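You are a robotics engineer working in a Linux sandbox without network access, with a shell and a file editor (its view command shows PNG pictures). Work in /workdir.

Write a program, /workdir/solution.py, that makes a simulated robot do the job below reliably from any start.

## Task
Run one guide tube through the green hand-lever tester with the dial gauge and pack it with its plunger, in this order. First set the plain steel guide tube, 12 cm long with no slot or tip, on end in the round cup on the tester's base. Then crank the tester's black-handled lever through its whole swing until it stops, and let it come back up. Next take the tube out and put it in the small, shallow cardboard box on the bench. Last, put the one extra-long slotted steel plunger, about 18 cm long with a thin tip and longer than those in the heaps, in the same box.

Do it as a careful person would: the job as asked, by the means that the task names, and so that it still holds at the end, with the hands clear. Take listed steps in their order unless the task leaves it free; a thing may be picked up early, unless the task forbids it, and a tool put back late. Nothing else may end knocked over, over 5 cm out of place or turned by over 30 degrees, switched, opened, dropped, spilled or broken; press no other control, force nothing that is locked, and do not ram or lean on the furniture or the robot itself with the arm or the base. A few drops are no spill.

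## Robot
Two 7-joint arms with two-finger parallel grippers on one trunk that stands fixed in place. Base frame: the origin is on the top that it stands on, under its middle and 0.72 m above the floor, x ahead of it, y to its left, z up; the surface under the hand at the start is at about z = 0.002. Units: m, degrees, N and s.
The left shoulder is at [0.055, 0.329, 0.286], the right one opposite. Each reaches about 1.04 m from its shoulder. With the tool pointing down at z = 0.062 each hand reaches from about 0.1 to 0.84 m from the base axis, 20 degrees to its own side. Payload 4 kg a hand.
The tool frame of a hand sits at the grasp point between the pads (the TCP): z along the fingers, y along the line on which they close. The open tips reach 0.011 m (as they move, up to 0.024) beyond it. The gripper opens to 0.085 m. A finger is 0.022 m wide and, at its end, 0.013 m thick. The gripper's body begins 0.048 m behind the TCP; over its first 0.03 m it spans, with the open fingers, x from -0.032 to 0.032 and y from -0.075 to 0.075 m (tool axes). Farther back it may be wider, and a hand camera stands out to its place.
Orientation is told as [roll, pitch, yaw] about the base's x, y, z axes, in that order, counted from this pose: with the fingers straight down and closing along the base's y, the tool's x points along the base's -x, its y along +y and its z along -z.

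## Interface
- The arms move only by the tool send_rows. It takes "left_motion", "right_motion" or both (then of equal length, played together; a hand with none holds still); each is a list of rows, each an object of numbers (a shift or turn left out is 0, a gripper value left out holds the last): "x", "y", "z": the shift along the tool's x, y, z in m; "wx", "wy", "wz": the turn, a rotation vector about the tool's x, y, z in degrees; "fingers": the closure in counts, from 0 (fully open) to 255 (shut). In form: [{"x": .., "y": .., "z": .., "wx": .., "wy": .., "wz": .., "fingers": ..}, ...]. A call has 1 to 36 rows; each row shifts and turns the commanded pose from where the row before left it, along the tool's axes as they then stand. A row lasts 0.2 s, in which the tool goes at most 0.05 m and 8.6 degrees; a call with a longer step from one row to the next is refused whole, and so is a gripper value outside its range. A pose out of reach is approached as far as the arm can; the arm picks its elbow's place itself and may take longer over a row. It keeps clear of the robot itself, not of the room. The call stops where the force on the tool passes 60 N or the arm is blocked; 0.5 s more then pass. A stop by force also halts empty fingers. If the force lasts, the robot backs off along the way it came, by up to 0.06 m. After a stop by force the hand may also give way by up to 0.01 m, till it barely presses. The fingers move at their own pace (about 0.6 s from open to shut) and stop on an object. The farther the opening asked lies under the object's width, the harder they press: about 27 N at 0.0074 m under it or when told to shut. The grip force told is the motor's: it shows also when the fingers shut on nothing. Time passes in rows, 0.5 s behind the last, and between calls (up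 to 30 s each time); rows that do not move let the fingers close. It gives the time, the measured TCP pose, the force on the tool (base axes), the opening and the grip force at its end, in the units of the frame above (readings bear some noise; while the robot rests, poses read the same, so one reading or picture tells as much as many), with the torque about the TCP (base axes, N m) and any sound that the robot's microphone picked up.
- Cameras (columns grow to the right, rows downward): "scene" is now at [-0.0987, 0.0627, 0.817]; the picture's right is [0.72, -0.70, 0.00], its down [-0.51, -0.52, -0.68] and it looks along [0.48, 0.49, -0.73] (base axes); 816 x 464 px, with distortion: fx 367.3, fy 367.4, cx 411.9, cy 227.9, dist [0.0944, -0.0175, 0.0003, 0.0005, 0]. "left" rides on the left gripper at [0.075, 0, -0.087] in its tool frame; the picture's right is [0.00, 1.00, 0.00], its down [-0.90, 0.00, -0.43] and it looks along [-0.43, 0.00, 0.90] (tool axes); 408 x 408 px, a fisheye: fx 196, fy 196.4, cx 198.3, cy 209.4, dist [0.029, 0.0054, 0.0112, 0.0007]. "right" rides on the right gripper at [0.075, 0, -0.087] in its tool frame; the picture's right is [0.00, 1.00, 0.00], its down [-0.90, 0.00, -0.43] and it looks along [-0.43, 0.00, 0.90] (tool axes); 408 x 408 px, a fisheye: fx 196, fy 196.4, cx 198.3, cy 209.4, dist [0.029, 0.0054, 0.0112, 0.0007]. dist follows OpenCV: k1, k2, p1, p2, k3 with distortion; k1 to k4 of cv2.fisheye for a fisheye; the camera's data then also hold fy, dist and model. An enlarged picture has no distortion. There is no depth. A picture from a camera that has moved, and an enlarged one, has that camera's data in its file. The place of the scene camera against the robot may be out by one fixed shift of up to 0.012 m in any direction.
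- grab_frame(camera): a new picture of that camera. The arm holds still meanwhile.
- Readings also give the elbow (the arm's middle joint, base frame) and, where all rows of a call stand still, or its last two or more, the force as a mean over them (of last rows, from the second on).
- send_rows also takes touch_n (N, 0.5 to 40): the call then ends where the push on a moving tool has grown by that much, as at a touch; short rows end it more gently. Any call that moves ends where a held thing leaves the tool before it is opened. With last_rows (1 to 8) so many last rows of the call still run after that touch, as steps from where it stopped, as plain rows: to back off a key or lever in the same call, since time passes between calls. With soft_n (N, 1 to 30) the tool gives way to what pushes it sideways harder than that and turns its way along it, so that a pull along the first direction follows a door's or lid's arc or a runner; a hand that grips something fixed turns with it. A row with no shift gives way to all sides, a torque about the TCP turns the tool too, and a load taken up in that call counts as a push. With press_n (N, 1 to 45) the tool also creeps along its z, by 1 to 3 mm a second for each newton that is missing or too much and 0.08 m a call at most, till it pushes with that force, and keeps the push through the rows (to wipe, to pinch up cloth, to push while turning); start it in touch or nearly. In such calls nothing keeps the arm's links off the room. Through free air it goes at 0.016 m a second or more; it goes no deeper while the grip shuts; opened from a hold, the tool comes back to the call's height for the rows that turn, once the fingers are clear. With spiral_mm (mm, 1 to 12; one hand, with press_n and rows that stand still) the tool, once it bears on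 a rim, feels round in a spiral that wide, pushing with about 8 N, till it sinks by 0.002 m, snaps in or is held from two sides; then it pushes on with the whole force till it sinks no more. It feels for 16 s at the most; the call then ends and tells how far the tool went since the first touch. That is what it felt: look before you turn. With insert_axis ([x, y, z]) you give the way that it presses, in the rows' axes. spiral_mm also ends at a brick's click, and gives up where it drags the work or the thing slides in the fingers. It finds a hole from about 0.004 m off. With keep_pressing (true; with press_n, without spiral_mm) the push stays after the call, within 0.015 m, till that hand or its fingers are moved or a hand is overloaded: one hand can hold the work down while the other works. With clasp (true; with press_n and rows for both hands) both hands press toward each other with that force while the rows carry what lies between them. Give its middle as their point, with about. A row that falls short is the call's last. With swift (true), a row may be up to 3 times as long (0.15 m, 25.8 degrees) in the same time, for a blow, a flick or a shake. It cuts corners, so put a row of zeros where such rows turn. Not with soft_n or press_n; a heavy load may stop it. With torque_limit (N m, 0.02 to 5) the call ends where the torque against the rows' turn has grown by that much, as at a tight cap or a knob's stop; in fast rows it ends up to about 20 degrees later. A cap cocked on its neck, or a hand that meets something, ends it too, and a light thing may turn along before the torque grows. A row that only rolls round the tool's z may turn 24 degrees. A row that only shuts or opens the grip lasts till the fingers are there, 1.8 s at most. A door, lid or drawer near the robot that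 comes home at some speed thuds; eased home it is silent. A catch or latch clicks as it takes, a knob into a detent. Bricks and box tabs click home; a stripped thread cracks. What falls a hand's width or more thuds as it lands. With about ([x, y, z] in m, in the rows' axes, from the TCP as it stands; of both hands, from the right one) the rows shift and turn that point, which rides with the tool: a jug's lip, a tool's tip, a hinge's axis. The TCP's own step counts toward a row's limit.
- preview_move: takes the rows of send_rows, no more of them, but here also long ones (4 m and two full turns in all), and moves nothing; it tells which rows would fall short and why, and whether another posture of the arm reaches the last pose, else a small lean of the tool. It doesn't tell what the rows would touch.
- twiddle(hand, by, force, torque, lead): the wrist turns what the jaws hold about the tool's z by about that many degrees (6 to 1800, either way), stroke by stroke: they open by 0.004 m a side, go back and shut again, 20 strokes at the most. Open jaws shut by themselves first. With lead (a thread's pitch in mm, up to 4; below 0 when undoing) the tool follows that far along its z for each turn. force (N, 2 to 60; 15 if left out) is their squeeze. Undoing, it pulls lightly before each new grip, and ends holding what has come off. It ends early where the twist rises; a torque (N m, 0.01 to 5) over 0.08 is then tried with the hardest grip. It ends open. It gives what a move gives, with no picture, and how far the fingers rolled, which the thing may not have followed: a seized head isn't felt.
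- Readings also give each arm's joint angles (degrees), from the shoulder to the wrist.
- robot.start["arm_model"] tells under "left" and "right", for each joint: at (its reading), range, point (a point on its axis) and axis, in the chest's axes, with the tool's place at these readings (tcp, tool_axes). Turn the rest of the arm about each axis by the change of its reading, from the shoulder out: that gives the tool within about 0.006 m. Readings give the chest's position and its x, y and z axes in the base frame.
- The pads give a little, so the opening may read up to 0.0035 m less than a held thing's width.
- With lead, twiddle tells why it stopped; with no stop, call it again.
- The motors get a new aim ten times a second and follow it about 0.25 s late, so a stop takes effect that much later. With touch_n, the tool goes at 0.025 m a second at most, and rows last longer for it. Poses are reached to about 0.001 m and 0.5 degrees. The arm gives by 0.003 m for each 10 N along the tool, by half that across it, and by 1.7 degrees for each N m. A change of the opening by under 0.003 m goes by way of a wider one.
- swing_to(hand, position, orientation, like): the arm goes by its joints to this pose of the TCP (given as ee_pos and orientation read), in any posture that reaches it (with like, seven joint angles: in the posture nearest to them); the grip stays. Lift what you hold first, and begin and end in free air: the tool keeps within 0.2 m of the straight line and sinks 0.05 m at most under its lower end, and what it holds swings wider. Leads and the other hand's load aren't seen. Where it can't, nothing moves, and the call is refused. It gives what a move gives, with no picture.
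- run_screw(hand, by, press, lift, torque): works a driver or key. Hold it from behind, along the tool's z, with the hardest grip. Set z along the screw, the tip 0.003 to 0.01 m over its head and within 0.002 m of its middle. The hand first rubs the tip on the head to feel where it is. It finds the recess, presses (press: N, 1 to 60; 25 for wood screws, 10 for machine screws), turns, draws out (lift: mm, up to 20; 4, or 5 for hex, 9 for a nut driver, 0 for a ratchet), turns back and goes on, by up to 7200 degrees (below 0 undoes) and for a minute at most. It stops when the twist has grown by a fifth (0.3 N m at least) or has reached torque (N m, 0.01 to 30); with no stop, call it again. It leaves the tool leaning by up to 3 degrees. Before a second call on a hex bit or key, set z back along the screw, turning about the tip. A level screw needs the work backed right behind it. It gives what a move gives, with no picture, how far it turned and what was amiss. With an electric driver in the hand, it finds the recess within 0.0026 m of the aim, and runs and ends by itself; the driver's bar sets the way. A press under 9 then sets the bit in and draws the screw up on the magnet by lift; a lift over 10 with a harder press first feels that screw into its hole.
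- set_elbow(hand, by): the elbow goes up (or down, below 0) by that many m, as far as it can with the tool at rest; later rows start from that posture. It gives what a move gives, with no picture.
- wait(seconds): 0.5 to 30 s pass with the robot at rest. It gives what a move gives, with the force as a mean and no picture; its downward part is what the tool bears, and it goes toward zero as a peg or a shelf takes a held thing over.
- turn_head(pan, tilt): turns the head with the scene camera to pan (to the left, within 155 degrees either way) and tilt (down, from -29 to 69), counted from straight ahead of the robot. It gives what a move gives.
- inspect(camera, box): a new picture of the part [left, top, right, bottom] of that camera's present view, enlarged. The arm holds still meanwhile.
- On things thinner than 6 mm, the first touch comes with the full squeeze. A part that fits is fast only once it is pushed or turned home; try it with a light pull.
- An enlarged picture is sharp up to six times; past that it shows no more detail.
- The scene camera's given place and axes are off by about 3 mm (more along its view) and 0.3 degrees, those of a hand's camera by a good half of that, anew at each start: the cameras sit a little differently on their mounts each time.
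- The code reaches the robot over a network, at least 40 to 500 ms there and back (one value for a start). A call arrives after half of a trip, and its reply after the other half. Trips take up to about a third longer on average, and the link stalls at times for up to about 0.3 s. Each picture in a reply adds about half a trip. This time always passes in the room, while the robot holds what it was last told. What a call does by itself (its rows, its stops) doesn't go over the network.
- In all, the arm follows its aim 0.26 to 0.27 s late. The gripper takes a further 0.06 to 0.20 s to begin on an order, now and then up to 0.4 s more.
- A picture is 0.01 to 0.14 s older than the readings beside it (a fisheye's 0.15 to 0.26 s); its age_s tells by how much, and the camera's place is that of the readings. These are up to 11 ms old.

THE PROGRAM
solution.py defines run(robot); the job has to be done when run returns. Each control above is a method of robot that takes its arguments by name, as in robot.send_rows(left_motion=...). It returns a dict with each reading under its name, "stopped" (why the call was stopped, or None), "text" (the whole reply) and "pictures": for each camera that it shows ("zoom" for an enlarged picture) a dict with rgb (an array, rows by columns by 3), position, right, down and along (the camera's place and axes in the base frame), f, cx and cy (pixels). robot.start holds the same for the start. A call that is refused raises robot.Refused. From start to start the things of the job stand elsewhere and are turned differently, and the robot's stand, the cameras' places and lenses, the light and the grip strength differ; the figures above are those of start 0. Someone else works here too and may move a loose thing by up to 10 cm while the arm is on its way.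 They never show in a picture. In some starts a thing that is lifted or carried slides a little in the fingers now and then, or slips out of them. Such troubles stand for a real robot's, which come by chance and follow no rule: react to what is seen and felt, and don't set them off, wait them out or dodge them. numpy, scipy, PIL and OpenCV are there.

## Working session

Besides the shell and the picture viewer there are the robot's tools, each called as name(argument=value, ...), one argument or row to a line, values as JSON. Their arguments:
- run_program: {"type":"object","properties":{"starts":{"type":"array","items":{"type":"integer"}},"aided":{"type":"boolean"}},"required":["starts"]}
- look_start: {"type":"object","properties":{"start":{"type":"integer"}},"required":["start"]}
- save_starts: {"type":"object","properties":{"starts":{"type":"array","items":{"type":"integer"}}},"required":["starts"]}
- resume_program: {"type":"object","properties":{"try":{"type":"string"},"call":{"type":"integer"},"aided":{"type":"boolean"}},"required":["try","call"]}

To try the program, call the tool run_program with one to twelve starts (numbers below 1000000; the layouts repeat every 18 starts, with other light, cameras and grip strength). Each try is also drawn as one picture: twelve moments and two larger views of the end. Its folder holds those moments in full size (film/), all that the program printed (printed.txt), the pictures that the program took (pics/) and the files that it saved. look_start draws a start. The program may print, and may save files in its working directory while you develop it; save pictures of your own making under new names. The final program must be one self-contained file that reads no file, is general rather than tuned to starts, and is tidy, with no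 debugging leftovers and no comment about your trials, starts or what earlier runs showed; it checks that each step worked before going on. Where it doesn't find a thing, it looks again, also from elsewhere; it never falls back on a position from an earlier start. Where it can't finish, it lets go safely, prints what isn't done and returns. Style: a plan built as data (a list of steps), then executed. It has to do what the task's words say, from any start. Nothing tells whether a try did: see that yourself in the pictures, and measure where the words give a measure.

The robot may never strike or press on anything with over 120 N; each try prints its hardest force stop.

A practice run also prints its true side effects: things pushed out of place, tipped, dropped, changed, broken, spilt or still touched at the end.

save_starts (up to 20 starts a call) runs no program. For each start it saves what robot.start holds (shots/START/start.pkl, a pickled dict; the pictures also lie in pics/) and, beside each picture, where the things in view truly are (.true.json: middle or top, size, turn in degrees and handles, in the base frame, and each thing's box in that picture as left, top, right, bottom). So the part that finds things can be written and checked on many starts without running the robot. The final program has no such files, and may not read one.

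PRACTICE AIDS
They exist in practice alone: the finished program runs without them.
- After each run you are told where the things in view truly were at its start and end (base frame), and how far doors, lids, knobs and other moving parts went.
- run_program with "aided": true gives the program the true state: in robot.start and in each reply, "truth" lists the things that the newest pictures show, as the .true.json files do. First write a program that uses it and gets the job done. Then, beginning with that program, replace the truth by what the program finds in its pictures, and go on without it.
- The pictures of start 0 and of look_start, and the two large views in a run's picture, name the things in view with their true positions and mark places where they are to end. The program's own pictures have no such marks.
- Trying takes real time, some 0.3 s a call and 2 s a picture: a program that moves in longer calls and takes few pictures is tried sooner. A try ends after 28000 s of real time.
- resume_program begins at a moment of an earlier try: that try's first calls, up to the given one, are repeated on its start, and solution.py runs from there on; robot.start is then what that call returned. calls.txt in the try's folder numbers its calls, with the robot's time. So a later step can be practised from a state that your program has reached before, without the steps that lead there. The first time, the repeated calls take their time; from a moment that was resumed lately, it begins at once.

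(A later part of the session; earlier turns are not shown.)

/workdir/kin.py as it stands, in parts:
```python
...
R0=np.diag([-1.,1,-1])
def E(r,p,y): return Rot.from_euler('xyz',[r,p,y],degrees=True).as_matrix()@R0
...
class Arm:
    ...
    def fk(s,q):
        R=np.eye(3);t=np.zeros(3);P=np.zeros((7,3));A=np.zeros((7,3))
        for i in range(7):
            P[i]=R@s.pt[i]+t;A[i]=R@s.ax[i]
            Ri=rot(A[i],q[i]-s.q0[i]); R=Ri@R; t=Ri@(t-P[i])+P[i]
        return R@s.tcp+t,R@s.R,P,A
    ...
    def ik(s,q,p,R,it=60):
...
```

View /workdir/pics/sc1.png

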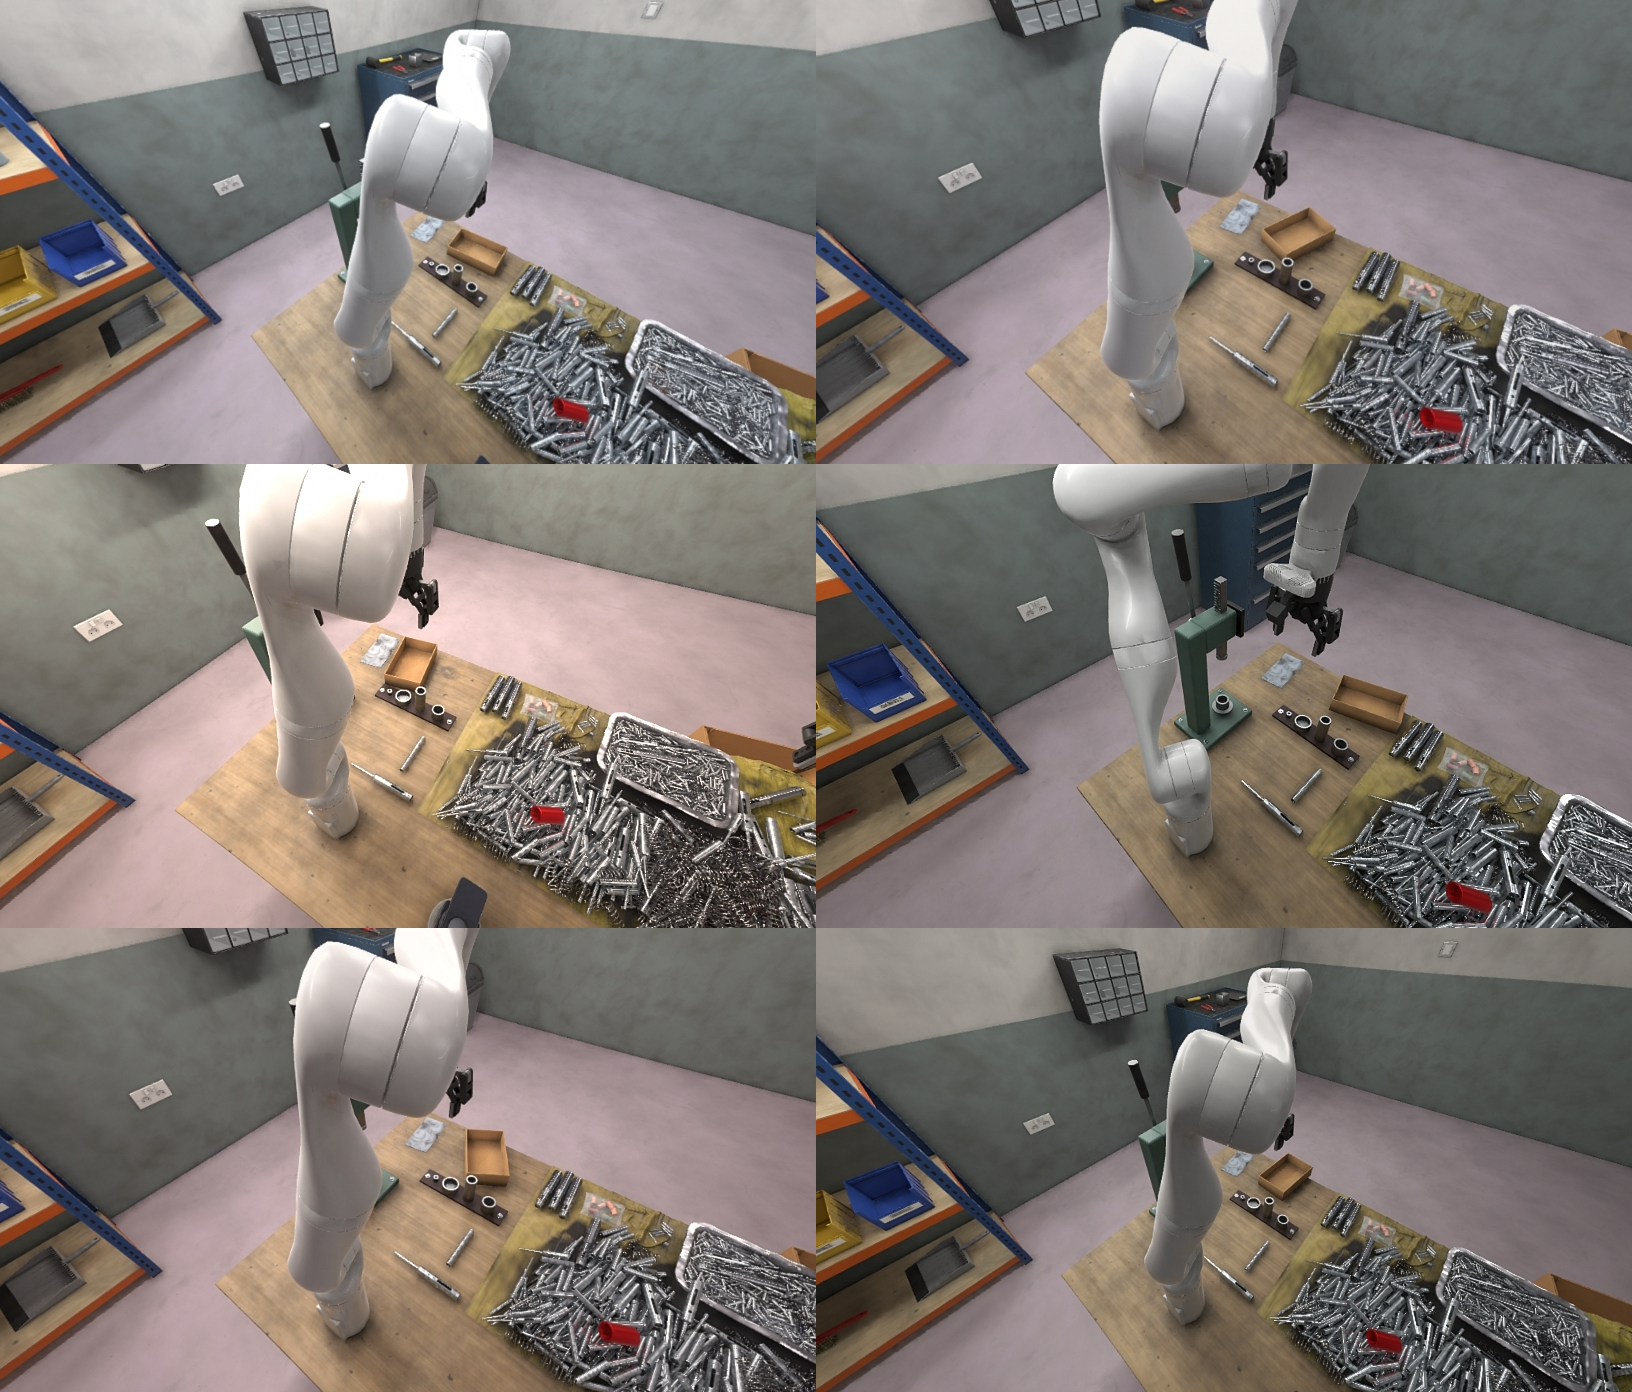

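```bash
cd /workdir; cat > cam.py <<'E'
import numpy as np, cv2, json
from PIL import Image
class View:
    def __init__(s,p):
        s.rgb=p.get('rgb'); s.o=np.array(p['position'],float)
        s.M=np.array([p['right'],p['down'],p['along']],float)
        s.fx=p['f']; s.fy=p.get('fy',p['f']); s.cx=p['cx']; s.cy=p['cy']
        s.dist=np.array(p['dist']) if 'dist' in p else None; s.model=p.get('model')
    def proj(s,P):
        c=(np.asarray(P,float)-s.o)@s.M.T
        x,y,z=c[...,0],c[...,1],c[...,2]
        if s.model=='fisheye':
            r=np.hypot(x,y)+1e-12; t=np.arctan2(r,z); k=s.dist; t2=t*t
            d=t*(1+t2*(k[0]+t2*(k[1]+t2*(k[2]+t2*k[3]))))/r
            u,v=x*d,y*d
        else:
            u,v=x/z,y/z
            if s.dist is not None:
                k1,k2,p1,p2,k3=s.dist; r2=u*u+v*v; g=1+r2*(k1+r2*(k2+r2*k3))
                u,v=u*g+2*p1*u*v+p2*(r2+2*u*u), v*g+p1*(r2+2*v*v)+2*p2*u*v
        return np.stack([u*s.fx+s.cx,v*s.fy+s.cy],-1)
    def ray(s,uv):
        uv=np.asarray(uv,float); u=(uv[...,0]-s.cx)/s.fx; v=(uv[...,1]-s.cy)/s.fy
        if s.model=='fisheye':
            d=np.hypot(u,v)+1e-12; t=d.copy(); k=s.dist
            for _ in range(12):
                t2=t*t; t=d/(1+t2*(k[0]+t2*(k[1]+t2*(k[2]+t2*k[3]))))
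            c=np.stack([u/d*np.sin(t),v/d*np.sin(t),np.cos(t)],-1)
        else:
            x,y=u,v
            if s.dist is not None:
                k1,k2,p1,p2,k3=s.dist
                for _ in range(20):
                    r2=x*x+y*y; g=1+r2*(k1+r2*(k2+r2*k3))
                    x,y=(u-2*p1*x*y-p2*(r2+2*x*x))/g,(v-p1*(r2+2*y*y)-2*p2*x*y)/g
            c=np.stack([x,y,np.ones_like(x)],-1); c/=np.linalg.norm(c,axis=-1,keepdims=True)
        return c@s.M
    def hit(s,uv,z=0,axis=2):
        d=s.ray(uv); return s.o+d*((z-s.o[axis])/d[...,axis])[...,None]
def load(f):
    f=f.replace('.png','')
    p=json.load(open(f+'.json')); p['rgb']=np.array(Image.open(f+'.png').convert('RGB')); return View(p)
def montage(files,out,cols=3,scale=1):
    ims=[Image.open(f).convert('RGB') if isinstance(f,str) else Image.fromarray(f) for f in files]
    ims=[i.resize((int(i.width*scale),int(i.height*scale)),Image.BICUBIC) for i in ims]
    w=max(i.width for i in ims);h=max(i.height for i in ims)
    W=Image.new('RGB',(w*cols,h*((len(ims)+cols-1)//cols)))
    for j,i in enumerate(ims): W.paste(i,((j%cols)*w,(j//cols)*h))
    W.save(out)
E
cat > s1.py <<'E'
from kin import *
import pickle
np.set_printoptions(precision=3,suppress=True,linewidth=200)
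s=pickle.load(open('shots/1/start.pkl','rb'));a=Arm(s)
rng=np.random.default_rng(0)
def best(p,R):
    out=[]
    for k in range(40):
        q,ok=a.ik(np.radians([0,20,0,90,0,60,0])+rng.normal(size=7)*[.5,.3,.5,.3,1.5,.6,1.5],np.array(p),R)
        if ok:
            m=np.degrees(np.minimum(q-a.lim[:,0],a.lim[:,1]-q).min()); P=a.fk(q)[2]
            out.append((min(m,25)-100*max(0,P[3,1]-0.4)-0.02*np.degrees(abs(q[2])),np.degrees(q).round(),P[3]))
    out.sort(key=lambda x:-x[0]); return out[:2]
for p,e in [((0.3735,0.3355,0.39),(0,0,90)),((0.40,0.38,0.30),(0,-45,90)),((0.40,0.40,0.42),(0,70,-90)),((0.36,0.50,0.13),(0,-45,90)),((0.6,0.55,0.3),(0,-50,140)),((0.33,0.31,0.12),(0,0,180)),((0.45,0.40,0.10),(0,70,-90))]:
    print(p,e); 
    for o in best(p,E(*e)): print('   ',o)
E
python3 s1.py
```

```text
(0.3735, 0.3355, 0.39) (0, 0, 90)
    (np.float64(24.932072419131845), array([-5.,  0., -3., 91.,  0., 89., 91.]), array([0.059, 0.335, 0.707]))
    (np.float64(24.93102240804806), array([ 2., -0.,  3., 91.,  0., 89., 91.]), array([0.059, 0.335, 0.707]))
(0.4, 0.38, 0.3) (0, -45, 90)
    (np.float64(24.954833602819516), array([ 28.,  16.,   2., 107.,  39.,  83.,  50.]), array([0.165, 0.28 , 0.69 ]))
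    (np.float64(24.949809681164457), array([ 28.,  16.,   3., 107.,  39.,  82.,  50.]), array([0.165, 0.28 , 0.69 ]))
(0.4, 0.4, 0.42) (0, 70, -90)
    (np.float64(24.189986919186815), array([-118.,  -88.,  -41.,  101.,  -33.,   78.,  -28.]), array([ 0.249, -0.046,  0.298]))
    (np.float64(23.91815222741606), array([  71.,   24.,   54.,  103.,   46.,   90., -118.]), array([0.124, 0.163, 0.667]))
(0.36, 0.5, 0.13) (0, -45, 90)
    (np.float64(12.538957596998545), array([-14.,  35., -32., 132.,  72.,  66.,  15.]), array([0.289, 0.395, 0.633]))
    (np.float64(12.527400420099198), array([-12.,  34., -28., 132.,  71.,  64.,  15.]), array([0.286, 0.385, 0.636]))
(0.6, 0.55, 0.3) (0, -50, 140)
(0.33, 0.31, 0.12) (0, 0, 180)
    (np.float64(11.817900155870287), array([-25.,  18., -35., 132.,  18.,  34., -24.]), array([0.169, 0.388, 0.688]))
    (np.float64(11.817141558487993), array([-24.,  17., -34., 133.,  17.,  34., -23.]), array([0.169, 0.385, 0.689]))
(0.45, 0.4, 0.1) (0, 70, -90)
    (np.float64(24.13833919051185), array([  57.,   67.,   43.,  106.,   27.,   55., -136.]), array([0.276, 0.007, 0.447]))
    (np.float64(23.896518441392082), array([  64.,   73.,   55.,  106.,   12.,   51., -122.]), array([ 0.246, -0.029,  0.402]))
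```

```bash
cd /workdir; cat > explore_base.py <<'E'
def eul(R): return [float(v) for v in Rot.from_matrix(R@R0).as_euler('xyz',degrees=True)]
def pose(r,h='left'):
    return np.array(r[h+'_ee_pos']), E(*r[h+'_orientation'])
def brief(r,h='left'):
    std=('stopped','text','truth','pictures','chest position','chest axes','head pan, tilt','time_s')
    print(r['time_s'],r[h+'_ee_pos'],r[h+'_orientation'],r[h+'_joint angles'],'F',r[h+'_ft_force'],'T',r[h+'_torque'],'w',r[h+'_grip_width'],r[h+'_grip_force'],r['stopped'],{k:v for k,v in r.items() if k not in std and not k.startswith(('left_','right_')) and 'allow a turn' not in k})
def go(robot,r,p,R,h='left',step=0.035,turn=7,fingers=None,**kw):
    p0,Ra=pose(r,h); p=np.array(p)
    rv=Rot.from_matrix(Ra.T@R).as_rotvec()
    n=int(max(1,np.ceil(np.linalg.norm(p-p0)/step),np.ceil(np.degrees(np.linalg.norm(rv))/turn)))
    rows=[];Rc=Ra
    for i in range(n):
        d=Rc.T@(p-p0)/n
        w=np.degrees(rv/n)
        rows.append(dict(x=d[0],y=d[1],z=d[2],wx=w[0],wy=w[1],wz=w[2]))
        if fingers is not None: rows[-1]['fingers']=fingers
        Rc=Rc@Rot.from_rotvec(rv/n).as_matrix()
    r=robot.send_rows(**{h+'_motion':rows},**kw)
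    brief(r,h)
    return r
def swing(robot,p,e,q,h='left'):
    r=robot.swing_to(hand=h,position=list(p),orientation=list(e),like=list(q)); brief(r,h); return r
E
cat kin.py explore_base.py > solution.py; cat >> solution.py <<'E'
def run(robot):
    r=swing(robot,(0.3735,0.3355,0.39),(0,0,90),[0,0,0,91,0,89,91])
    robot.grab_frame(camera='left')
    r=go(robot,r,(0.40,0.38,0.30),E(0,-45,90))
    robot.grab_frame(camera='left')
    robot.inspect(camera='left',box=[100,20,300,220])
    robot.inspect(camera='left',box=[100,150,300,350])
    robot.grab_frame(camera='scene')
    r=go(robot,r,(0.36,0.50,0.16),E(0,-45,90))
    robot.grab_frame(camera='left')
    robot.inspect(camera='left',box=[130,60,270,200])
    robot.grab_frame(camera='scene')
    r=go(robot,r,(0.50,0.45,0.25),E(0,-35,130))
    robot.grab_frame(camera='left')
    robot.inspect(camera='left',box=[80,60,320,300])
    r=go(robot,r,(0.45,0.40,0.45),E(0,-45,100))
    robot.grab_frame(camera='left')
    robot.inspect(camera='left',box=[80,60,320,300])
    r=go(robot,r,(0.45,0.30,0.25),E(0,0,90))
    r=go(robot,r,(0.40,0.31,0.14),E(0,0,180))
    robot.grab_frame(camera='left')
    robot.inspect(camera='left',box=[80,60,320,300])
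    robot.turn_head(pan=45,tilt=45)
    robot.grab_frame(camera='scene')
E
```

```text
(no output)
```

run_program(
  starts=[1],
)

```text
start 1: the program ran to its end; ended at 22 s after 23 calls; force stops 0; side effects: tester lever was not taken as far as it goes; picture: runs/003_start1/film.png
truly, at the start (base frame, m): guide tube middle [0.341, 0.31, 0.007], turned 90.0 degrees; tester's cup top [0.36, 0.635, 0.039], turned 90.0 degrees; tester lever middle [0.303, 0.677, 0.445], turned to -0.0 degrees (shut 0.0, open 80.0); pack box top [0.654, 0.417, 0.004], turned -88.0 degrees; long plunger middle [0.23, 0.343, 0.01], turned -90.0 degrees; tester ram middle [0.36, 0.635, 0.334], slid to -0.0 (shut 0.0, open 0.06); slotted plunger middle [0.393, -0.326, 0.019], turned 73.0 degrees; slotted plunger middle [0.391, -0.233, 0.029], turned -85.0 degrees; slotted plunger middle [0.409, -0.445, 0.04], turned 60.0 degrees; slotted plunger middle [0.381, -0.373, 0.011], turned -55.0 degrees; small striker middle [0.454, -0.275, 0.025], turned -49.0 degrees; wide chrome muzzle middle [0.409, -0.512, 0.053], turned 156.0 degrees; slotted plunger middle [0.298, -0.303, 0.011], turned 135.0 degrees; small striker middle [0.299, -0.369, 0.008], turned -94.0 degrees; small striker middle [0.519, -0.372, 0.042], turned -109.0 degrees; slotted plunger middle [0.346, -0.274, 0.011], turned -19.0 degrees
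truly, at the end (base frame, m): guide tube middle [0.341, 0.31, 0.007], turned 90.0 degrees; tester's cup top [0.36, 0.635, 0.039], turned 90.0 degrees; tester lever middle [0.303, 0.677, 0.445], turned to -0.0 degrees (shut 0.0, open 80.0); pack box top [0.654, 0.417, 0.004], turned -88.0 degrees; long plunger middle [0.23, 0.343, 0.01], turned -90.0 degrees; slotted plunger middle [0.312, 0.146, 0.013], turned 81.0 degrees; slotted plunger middle [0.455, 0.108, 0.011], turned 73.0 degrees; slotted plunger middle [0.46, 0.097, 0.026], turned 80.0 degrees; slotted plunger middle [0.426, 0.093, 0.011], turned 83.0 degrees; small striker middle [0.273, 0.136, 0.008], turned -121.0 degrees; punch plunger middle [0.604, 0.203, 0.014], slid to -0.0 (shut 0.0, open 0.018); slotted plunger middle [0.32, 0.092, 0.011], turned -97.0 degrees; slotted plunger middle [0.315, 0.076, 0.02], turned 82.0 degrees; punch plunger middle [0.619, 0.171, 0.014], slid to -0.0 (shut 0.0, open 0.018); punch plunger middle [0.499, 0.06, 0.014], slid to -0.0 (shut 0.0, open 0.018); punch plunger middle [0.609, 0.14, 0.014], slid to -0.0 (shut 0.0, open 0.018)
truly, parts that move: tester lever turns from 0 (shut) to 80 (open) degrees: -0 at the start, -0 to -0 on the way, -0 at the end; tester ram slides from 0 (shut) to 60 (open) mm: -0 at the start, -0 to -0 on the way, -0 at the end; tester platen slides from 0 (shut) to 6 (open) mm: -0 at the start, -0 to -0 on the way, -0 at the end; gauge needle turns from -3 (shut) to 273 (open) degrees: -0 at the start, -0 to -0 on the way, -0 at the end; punch plunger slides from 0 (shut) to 18 (open) mm: -0 at the start, -0 to -0 on the way, -0 at the end
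5.6 [0.374, 0.3357, 0.3904] [0.0, 0.0, 90.0] [-17.4, 0.5, -16.3, 90.8, 0.1, 88.7, 91.2] F [0.2, 0.2, -0.2] T [0.02, 0.02, 0.02] w 0.085 0.1 None {}
7.8 [0.3998, 0.379, 0.298] [-0.2, -45.1, 90.2] [7.0, 18.3, -25.1, 106.5, 44.2, 88.0, 42.8] F [-0.3, -1.0, -0.1] T [0.02, -0.01, 0.04] w 0.085 0.1 None {}
10.1 [0.3603, 0.5006, 0.1613] [0.0, -45.0, 90.0] [-3.4, 26.1, -16.0, 130.7, 64.1, 59.5, 26.1] F [-0.6, 0.0, 0.7] T [-0.01, 0.01, -0.05] w 0.085 0.2 None {}
12.3 [0.4998, 0.4495, 0.2491] [0.2, -34.8, 130.0] [-6.0, 39.3, -13.9, 72.3, 31.7, 96.5, 39.0] F [1.1, 0.0, -0.4] T [-0.01, 0.04, -0.04] w 0.085 0.1 None {}
14.6 [0.4482, 0.3992, 0.4517] [0.0, -45.1, 99.8] [5.9, 20.2, -19.9, 73.1, 45.7, 112.1, 62.5] F [-0.4, 0.2, -0.7] T [0.08, 0.01, 0.05] w 0.085 0.1 None {}
16.8 [0.4491, 0.3018, 0.2495] [0.0, -0.3, 90.1] [-17.2, 16.9, -27.7, 99.9, 8.9, 65.4, 76.7] F [0.9, 0.4, -0.8] T [-0.01, -0.05, 0.04] w 0.085 0.2 None {}
20.0 [0.4018, 0.3072, 0.1418] [0.1, -0.3, 179.9] [-2.4, 18.8, -7.3, 119.3, 3.3, 42.4, -6.9] F [-0.1, -0.5, 0.2] T [-0.04, -0.02, -0.02] w 0.085 0.1 None {}
```

```bash
cd /workdir; ls runs/003_start1/pics/*.png; python3 -c "
from cam import *
import glob
f=sorted(glob.glob('runs/003_start1/pics/*.png'))
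f=[x for x in f if '000_' not in x]
montage([x for x in f if 'scene' not in x],'pics/m.png',4)
montage([x for x in f if 'scene' in x],'pics/m2.png',2)
"
```

```text
runs/003_start1/pics/000_left.png
runs/003_start1/pics/000_right.png
runs/003_start1/pics/000_scene.png
runs/003_start1/pics/003_left.png
runs/003_start1/pics/005_left.png
runs/003_start1/pics/006_zoom.png
runs/003_start1/pics/007_zoom.png
runs/003_start1/pics/008_scene.png
runs/003_start1/pics/010_left.png
runs/003_start1/pics/011_zoom.png
runs/003_start1/pics/012_scene.png
runs/003_start1/pics/014_left.png
runs/003_start1/pics/015_zoom.png
runs/003_start1/pics/017_left.png
runs/003_start1/pics/018_zoom.png
runs/003_start1/pics/022_left.png
runs/003_start1/pics/023_zoom.png
runs/003_start1/pics/025_scene.png
```

View /workdir/pics/m.png

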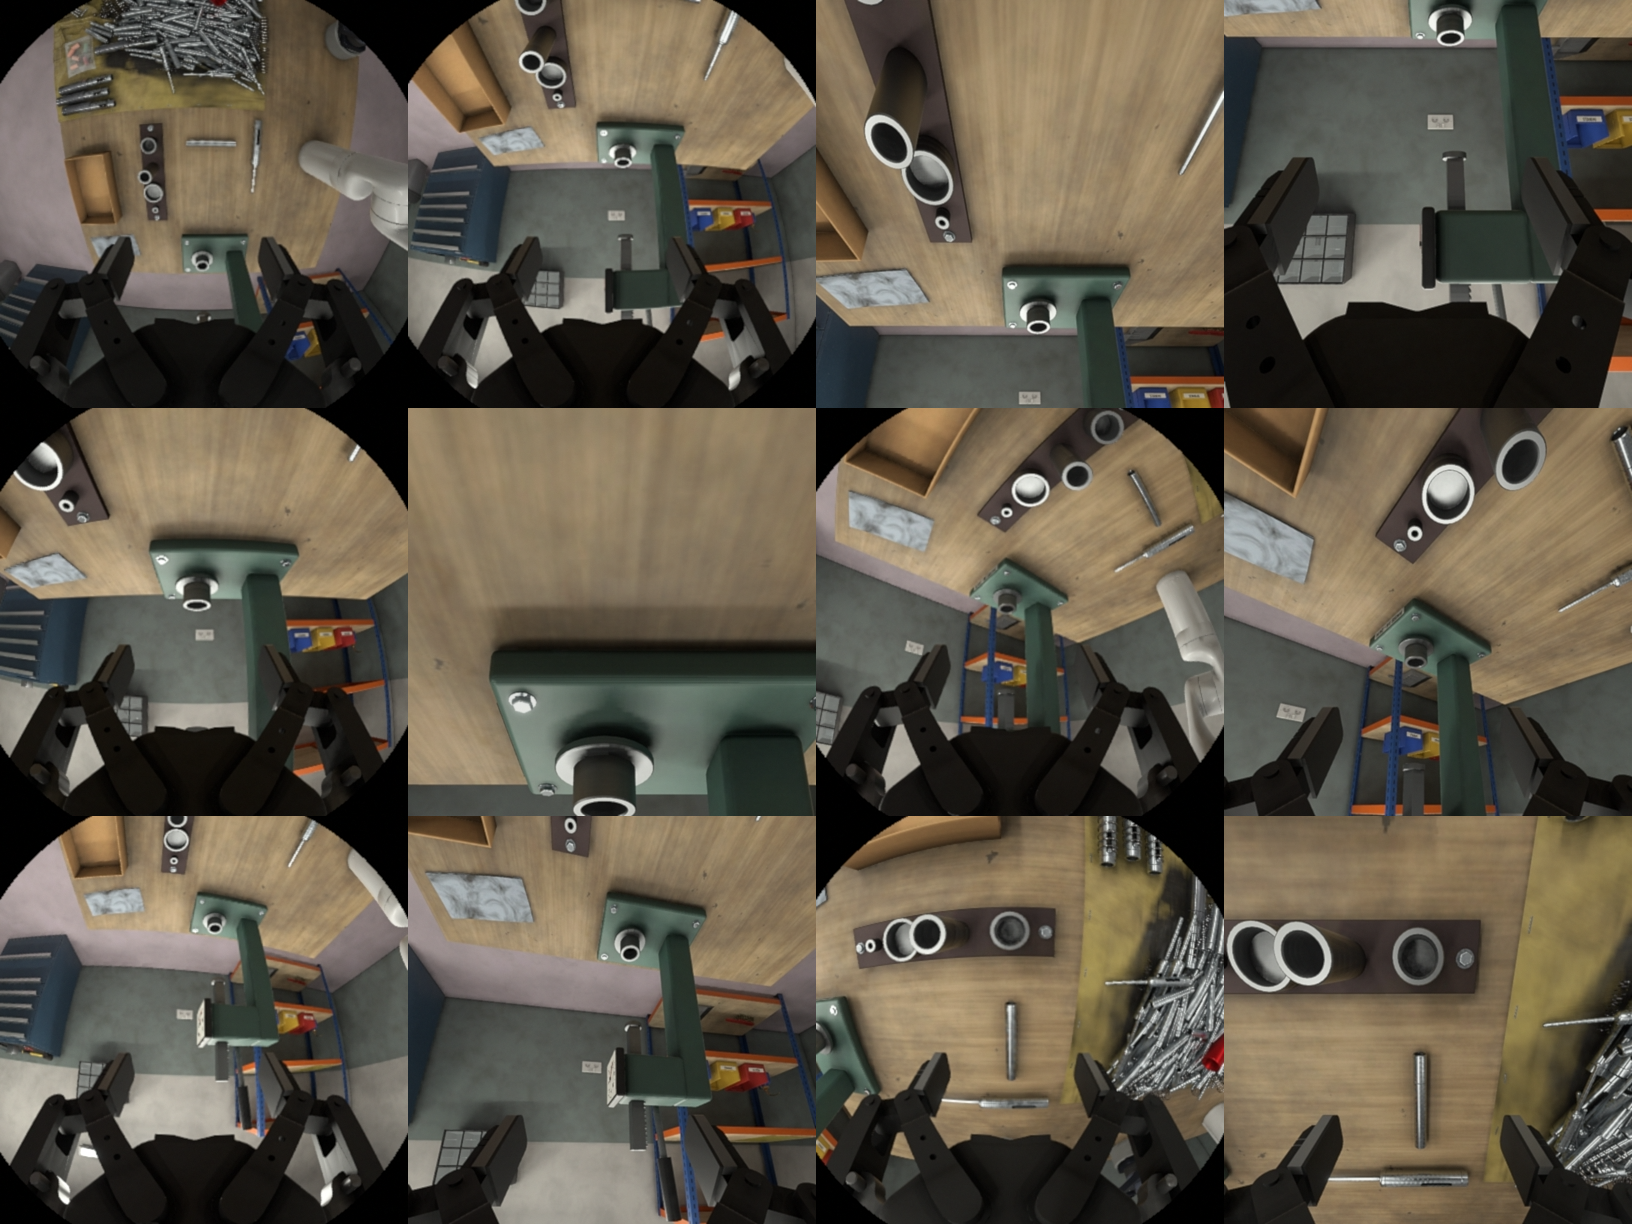

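View /workdir/pics/m2.png

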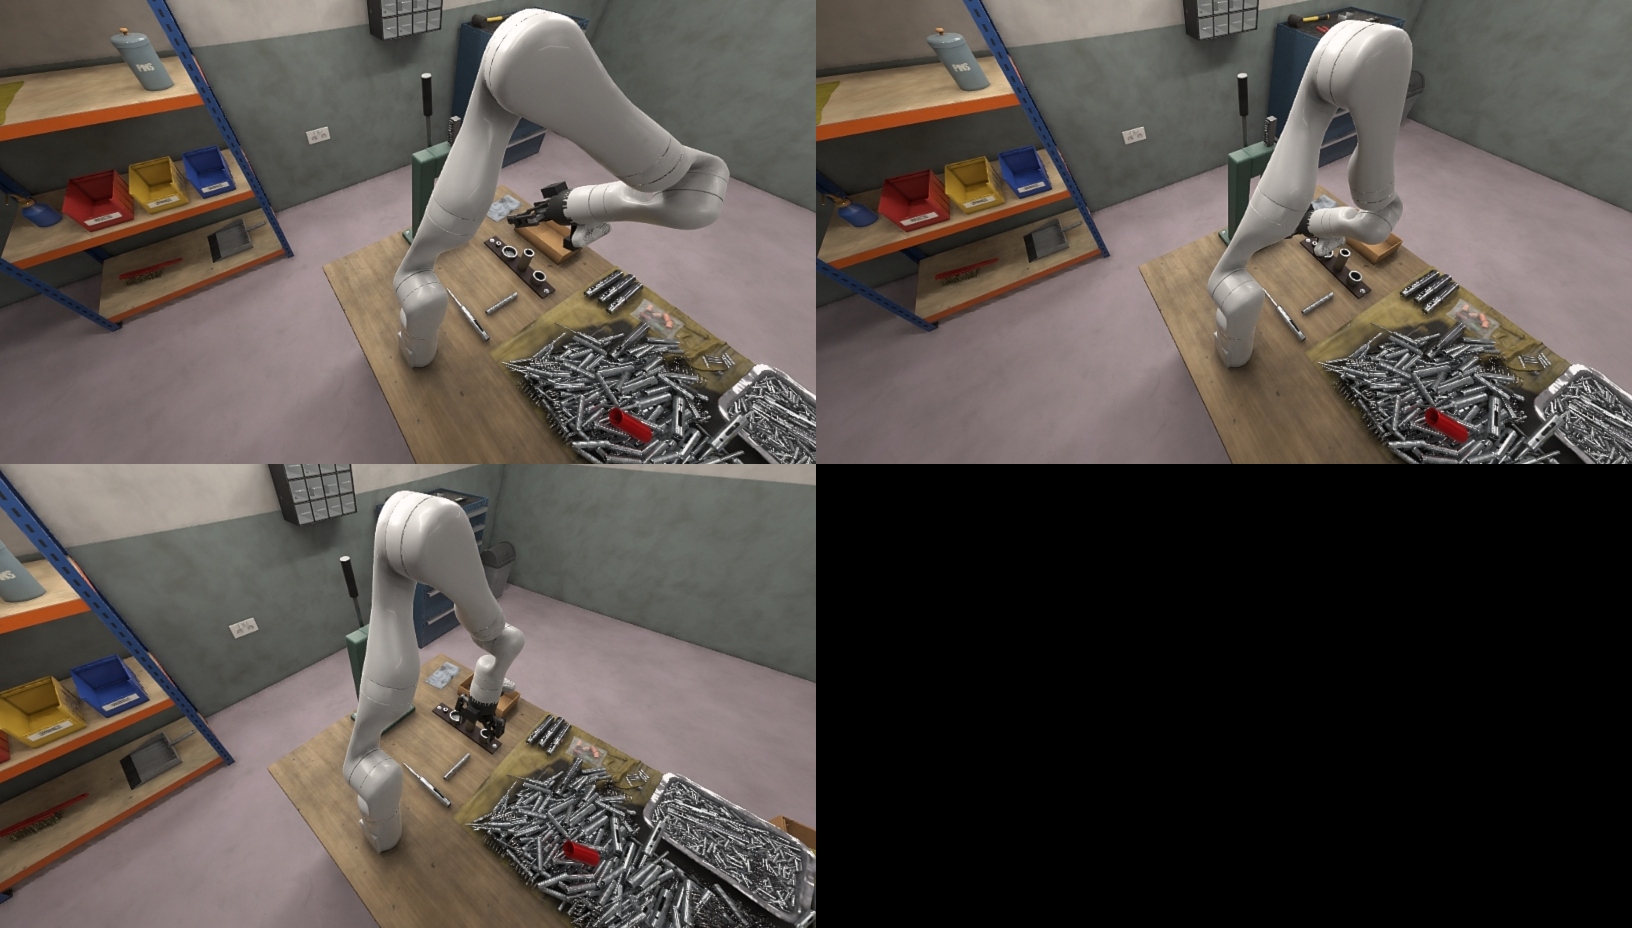

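```bash
cd /workdir; cat >> cam.py <<'E'
def rect(v,o,eu,ev,ur,vr,res,grid=0.02,lab=True):
    us=np.arange(ur[0],ur[1],res); vs=np.arange(vr[1],vr[0],-res)
    U,V=np.meshgrid(us,vs); P=np.array(o,float)+U[...,None]*np.array(eu)+V[...,None]*np.array(ev)
    m=v.proj(P).astype(np.float32)
    im=cv2.remap(v.rgb,m[...,0],m[...,1],cv2.INTER_CUBIC)
    im=(255*(im/255.)**0.7).astype(np.uint8)
    if grid:
        g=im.copy()
        for u in np.arange(np.ceil(ur[0]/grid)*grid,ur[1],grid):
            x=int(round((u-ur[0])/res)); cv2.line(g,(x,0),(x,len(vs)),(255,255,0),1)
            cv2.putText(im,'%d'%round(u*1000),(x+1,10),0,0.33,(255,0,0),1);cv2.putText(g,'%d'%round(u*1000),(x+1,10),0,0.33,(255,0,0),1)
        for w in np.arange(np.ceil(vr[0]/grid)*grid,vr[1],grid):
            y=int(round((vr[1]-w)/res)); cv2.line(g,(0,y),(len(us),y),(255,255,0),1)
            cv2.putText(im,'%d'%round(w*1000),(0,y-1),0,0.33,(255,0,0),1);cv2.putText(g,'%d'%round(w*1000),(0,y-1),0,0.33,(255,0,0),1)
        im=cv2.addWeighted(im,0.75,g,0.25,0)
    return im
E
python3 -c "
from cam import *
d='runs/003_start1/pics/'
a=rect(load(d+'018_zoom'),(0.36,0.635,0),(1,0,0),(0,0,1),(-0.18,0.1),(0,0.58),0.0006)
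b=rect(load(d+'018_zoom'),(0.36,0.677,0),(1,0,0),(0,0,1),(-0.18,0.1),(0,0.58),0.0006)
c=rect(load(d+'007_zoom'),(0.36,0.635,0),(1,0,0),(0,0,1),(-0.18,0.1),(0,0.58),0.0006)
montage([a,b,c],'pics/m.png',3)
ims=[rect(load(d+f),(0.36,0.635,z),(1,0,0),(0,1,0),(-0.16,0.08),(-0.12,0.12),0.0005) for z in (0.024,0.065) for f in ('003_left','006_zoom','018_zoom')]
montage(ims,'pics/m2.png',3)
"
```

```text
(no output)
```

View /workdir/pics/m.png

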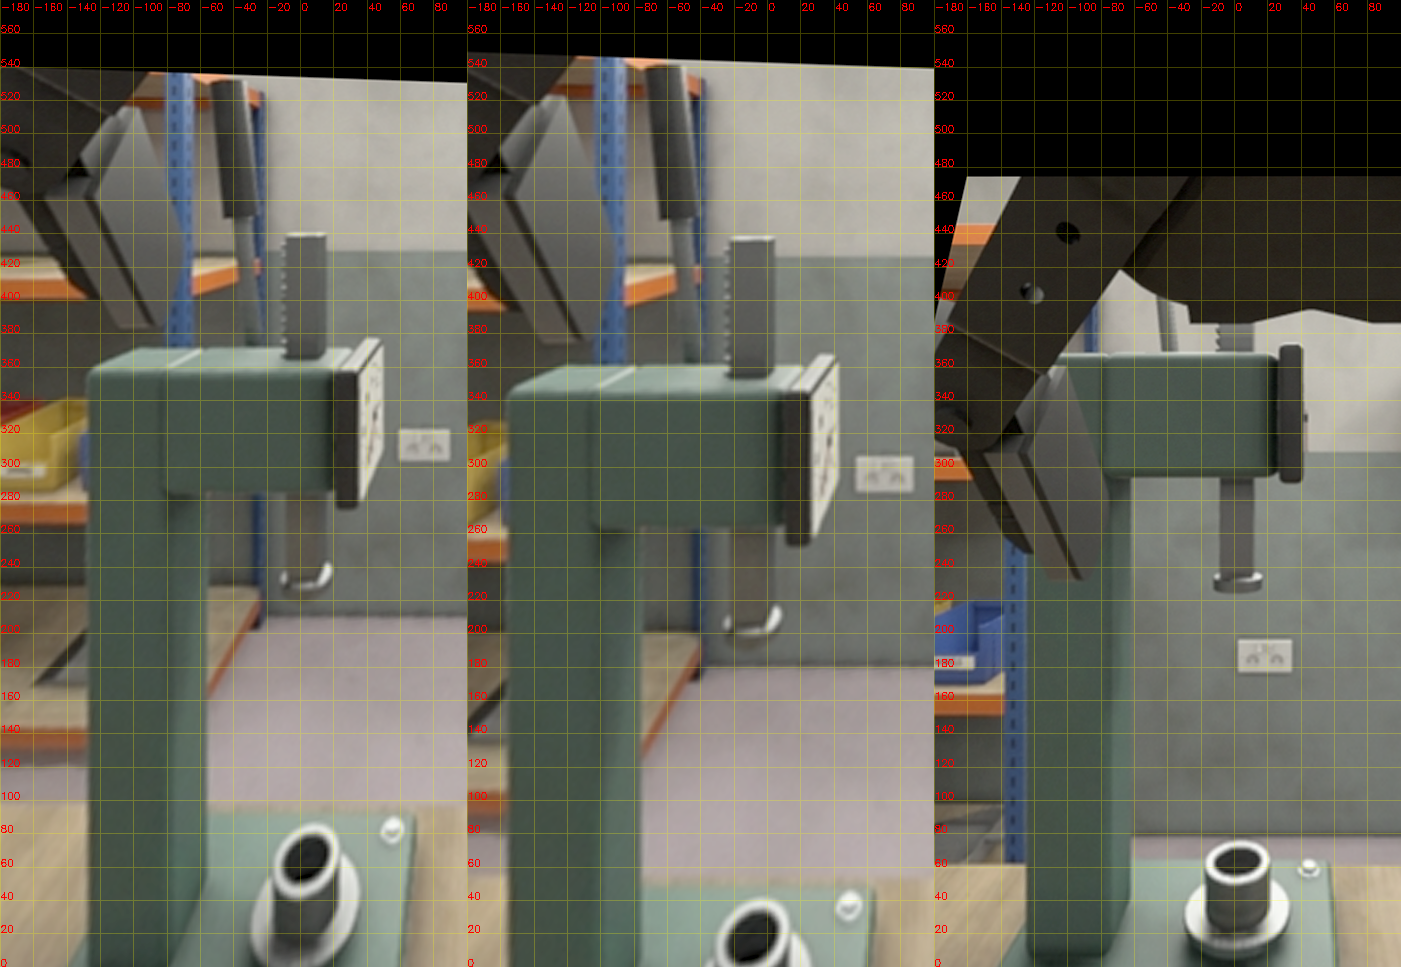

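View /workdir/pics/m2.png

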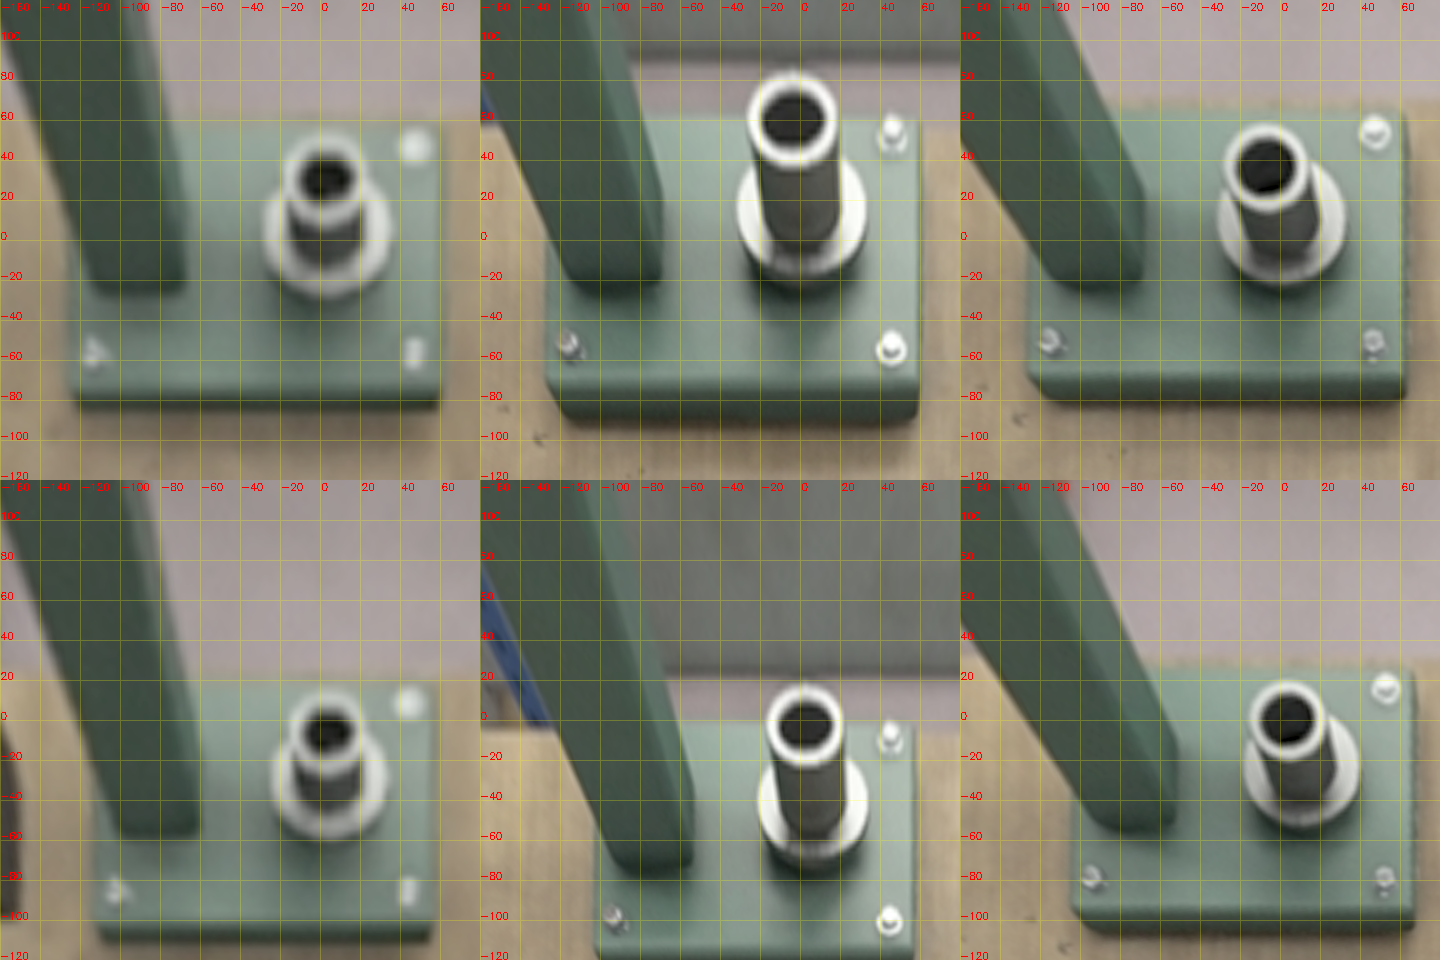

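```bash
cd /workdir; cat > s2.py <<'E'
from kin import *
import pickle
np.set_printoptions(precision=1,suppress=True,linewidth=200)
s=pickle.load(open('shots/1/start.pkl','rb'));a=Arm(s)
Q=np.radians([[-17.4, 0.5, -16.3, 90.8, 0.1, 88.7, 91.2],[7.0, 18.3, -25.1, 106.5, 44.2, 88.0, 42.8],[-3.4, 26.1, -16.0, 130.7, 64.1, 59.5, 26.1],[-6.0, 39.3, -13.9, 72.3, 31.7, 96.5, 39.0],[5.9, 20.2, -19.9, 73.1, 45.7, 112.1, 62.5],[-17.2, 16.9, -27.7, 99.9, 8.9, 65.4, 76.7],[-2.4, 18.8, -7.3, 119.3, 3.3, 42.4, -6.9]])
for q0,q1 in zip(Q,Q[1:]):
    p0,Ra,_,_=a.fk(q0);p1,Rb,P1,_=a.fk(q1); rv=Rot.from_matrix(Ra.T@Rb).as_rotvec(); q=q0
    for t in np.linspace(0,1,21)[1:]:
        q,ok=a.ik(q,p0+t*(p1-p0),Ra@Rot.from_rotvec(t*rv).as_matrix())
    print(np.degrees(q-q1),(a.fk(q)[2][3]-P1[3])*1000)
E
python3 s2.py; python3 -c "
from cam import *
d='runs/003_start1/pics/'
a=rect(load(d+'023_zoom'),(0.0,0.0,0.007),(1,0,0),(0,1,0),(0.18,0.6),(0.2,0.5),0.0005)
b=rect(load(d+'003_left'),(0.0,0.0,0.01),(1,0,0),(0,1,0),(0.18,0.76),(0.2,0.6),0.0007)
c=rect(load(d+'015_zoom'),(0.5,0.0,0.0),(0,1,0),(0,0,1),(0.2,0.6),(-0.05,0.2),0.0005)
e=rect(load(d+'025_scene'),(0.5,0.0,0.0),(0,1,0),(0,0,1),(0.2,0.6),(-0.05,0.2),0.0005)
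montage([a,b,c,e],'pics/m.png',2)
"
```

```text
[-0.3  0.1 -0.4 -0.   0.1  0.1 -0.1] [ 0.4  0.6 -0.1]
[-0.5  0.1 -0.7 -0.   0.1  0.3 -0.2] [ 0.3  1.7 -0.2]
[ 0.4 -0.1  0.7  0.  -0.3 -0.2  0.3] [-0.2 -1.7  0.3]
[-0.7  0.1 -1.1 -0.   0.3  0.3 -0.3] [ 0.8  1.7 -0.3]
[ 1.3 -0.2  1.7  0.  -0.6 -0.1  0.6] [-0.5 -3.   0.4]
[-0.5  0.  -0.7 -0.   0.3  0.  -0.4] [ 0.1  1.3 -0.1]
```

View /workdir/pics/m.png

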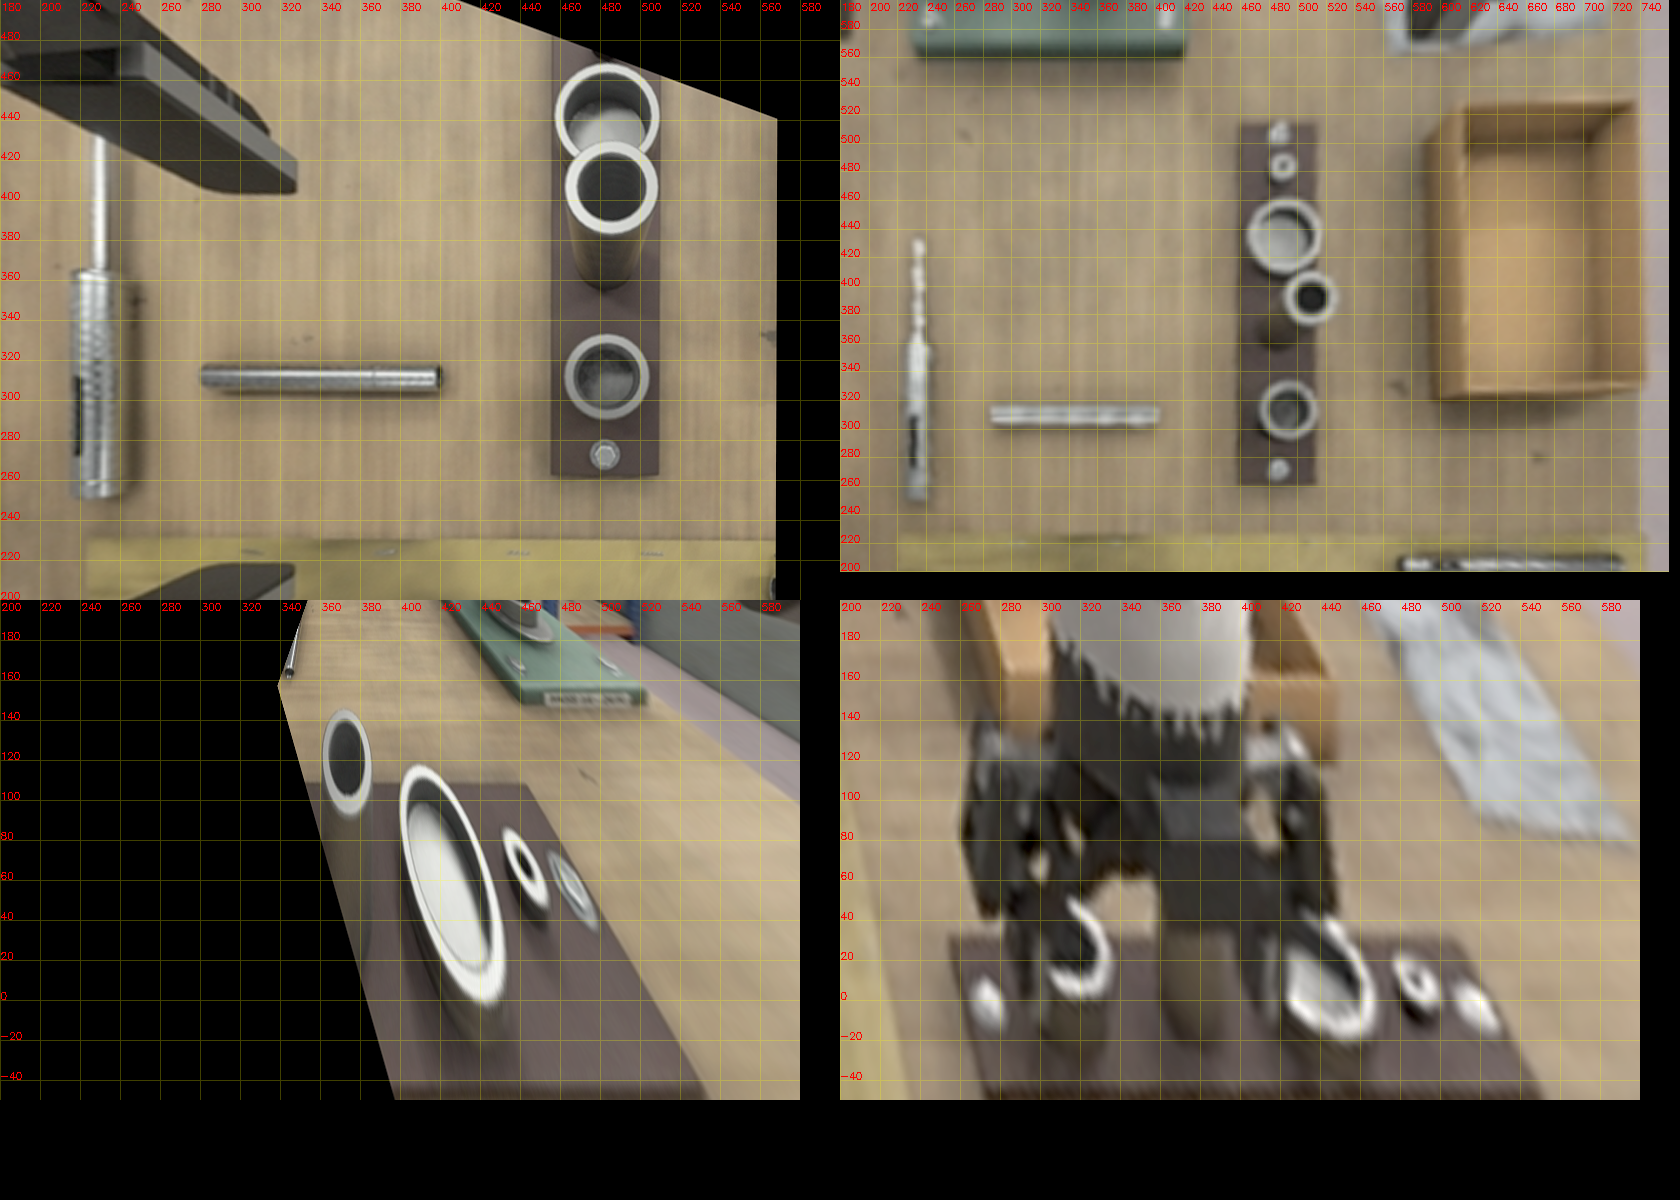

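```bash
cd /workdir; cat kin.py explore_base.py > solution.py; cat >> solution.py <<'E'
import cv2
def run(robot):
    r=swing(robot,(0.3735,0.3355,0.39),(0,0,90),[0,0,0,91,0,89,91])
    r=go(robot,r,(0.45,0.15,0.36),E(0,0,90))
    # the left camera looks at the right hand
    r=swing(robot,(0.40,0.05,0.42),(0,70,90),[-20,20,-20,90,-70,90,0])
    robot.grab_frame(camera='left')
    robot.inspect(camera='left',box=[130,40,270,180])
    robot.inspect(camera='left',box=[130,120,270,260])
    r=go(robot,r,(0.3738,-0.3355,0.39),E(0,0,90),h='right')
    robot.inspect(camera='left',box=[130,40,270,180])
    robot.inspect(camera='left',box=[130,120,270,260])
    for f in (110,150,200,255):
        r=robot.send_rows(right_motion=[dict(fingers=f)]); brief(r,'right')
        robot.inspect(camera='left',box=[150,130,250,230])
    robot.turn_head(pan=-10,tilt=35)
    robot.grab_frame(camera='scene')
E
```

```text
(no output)
```

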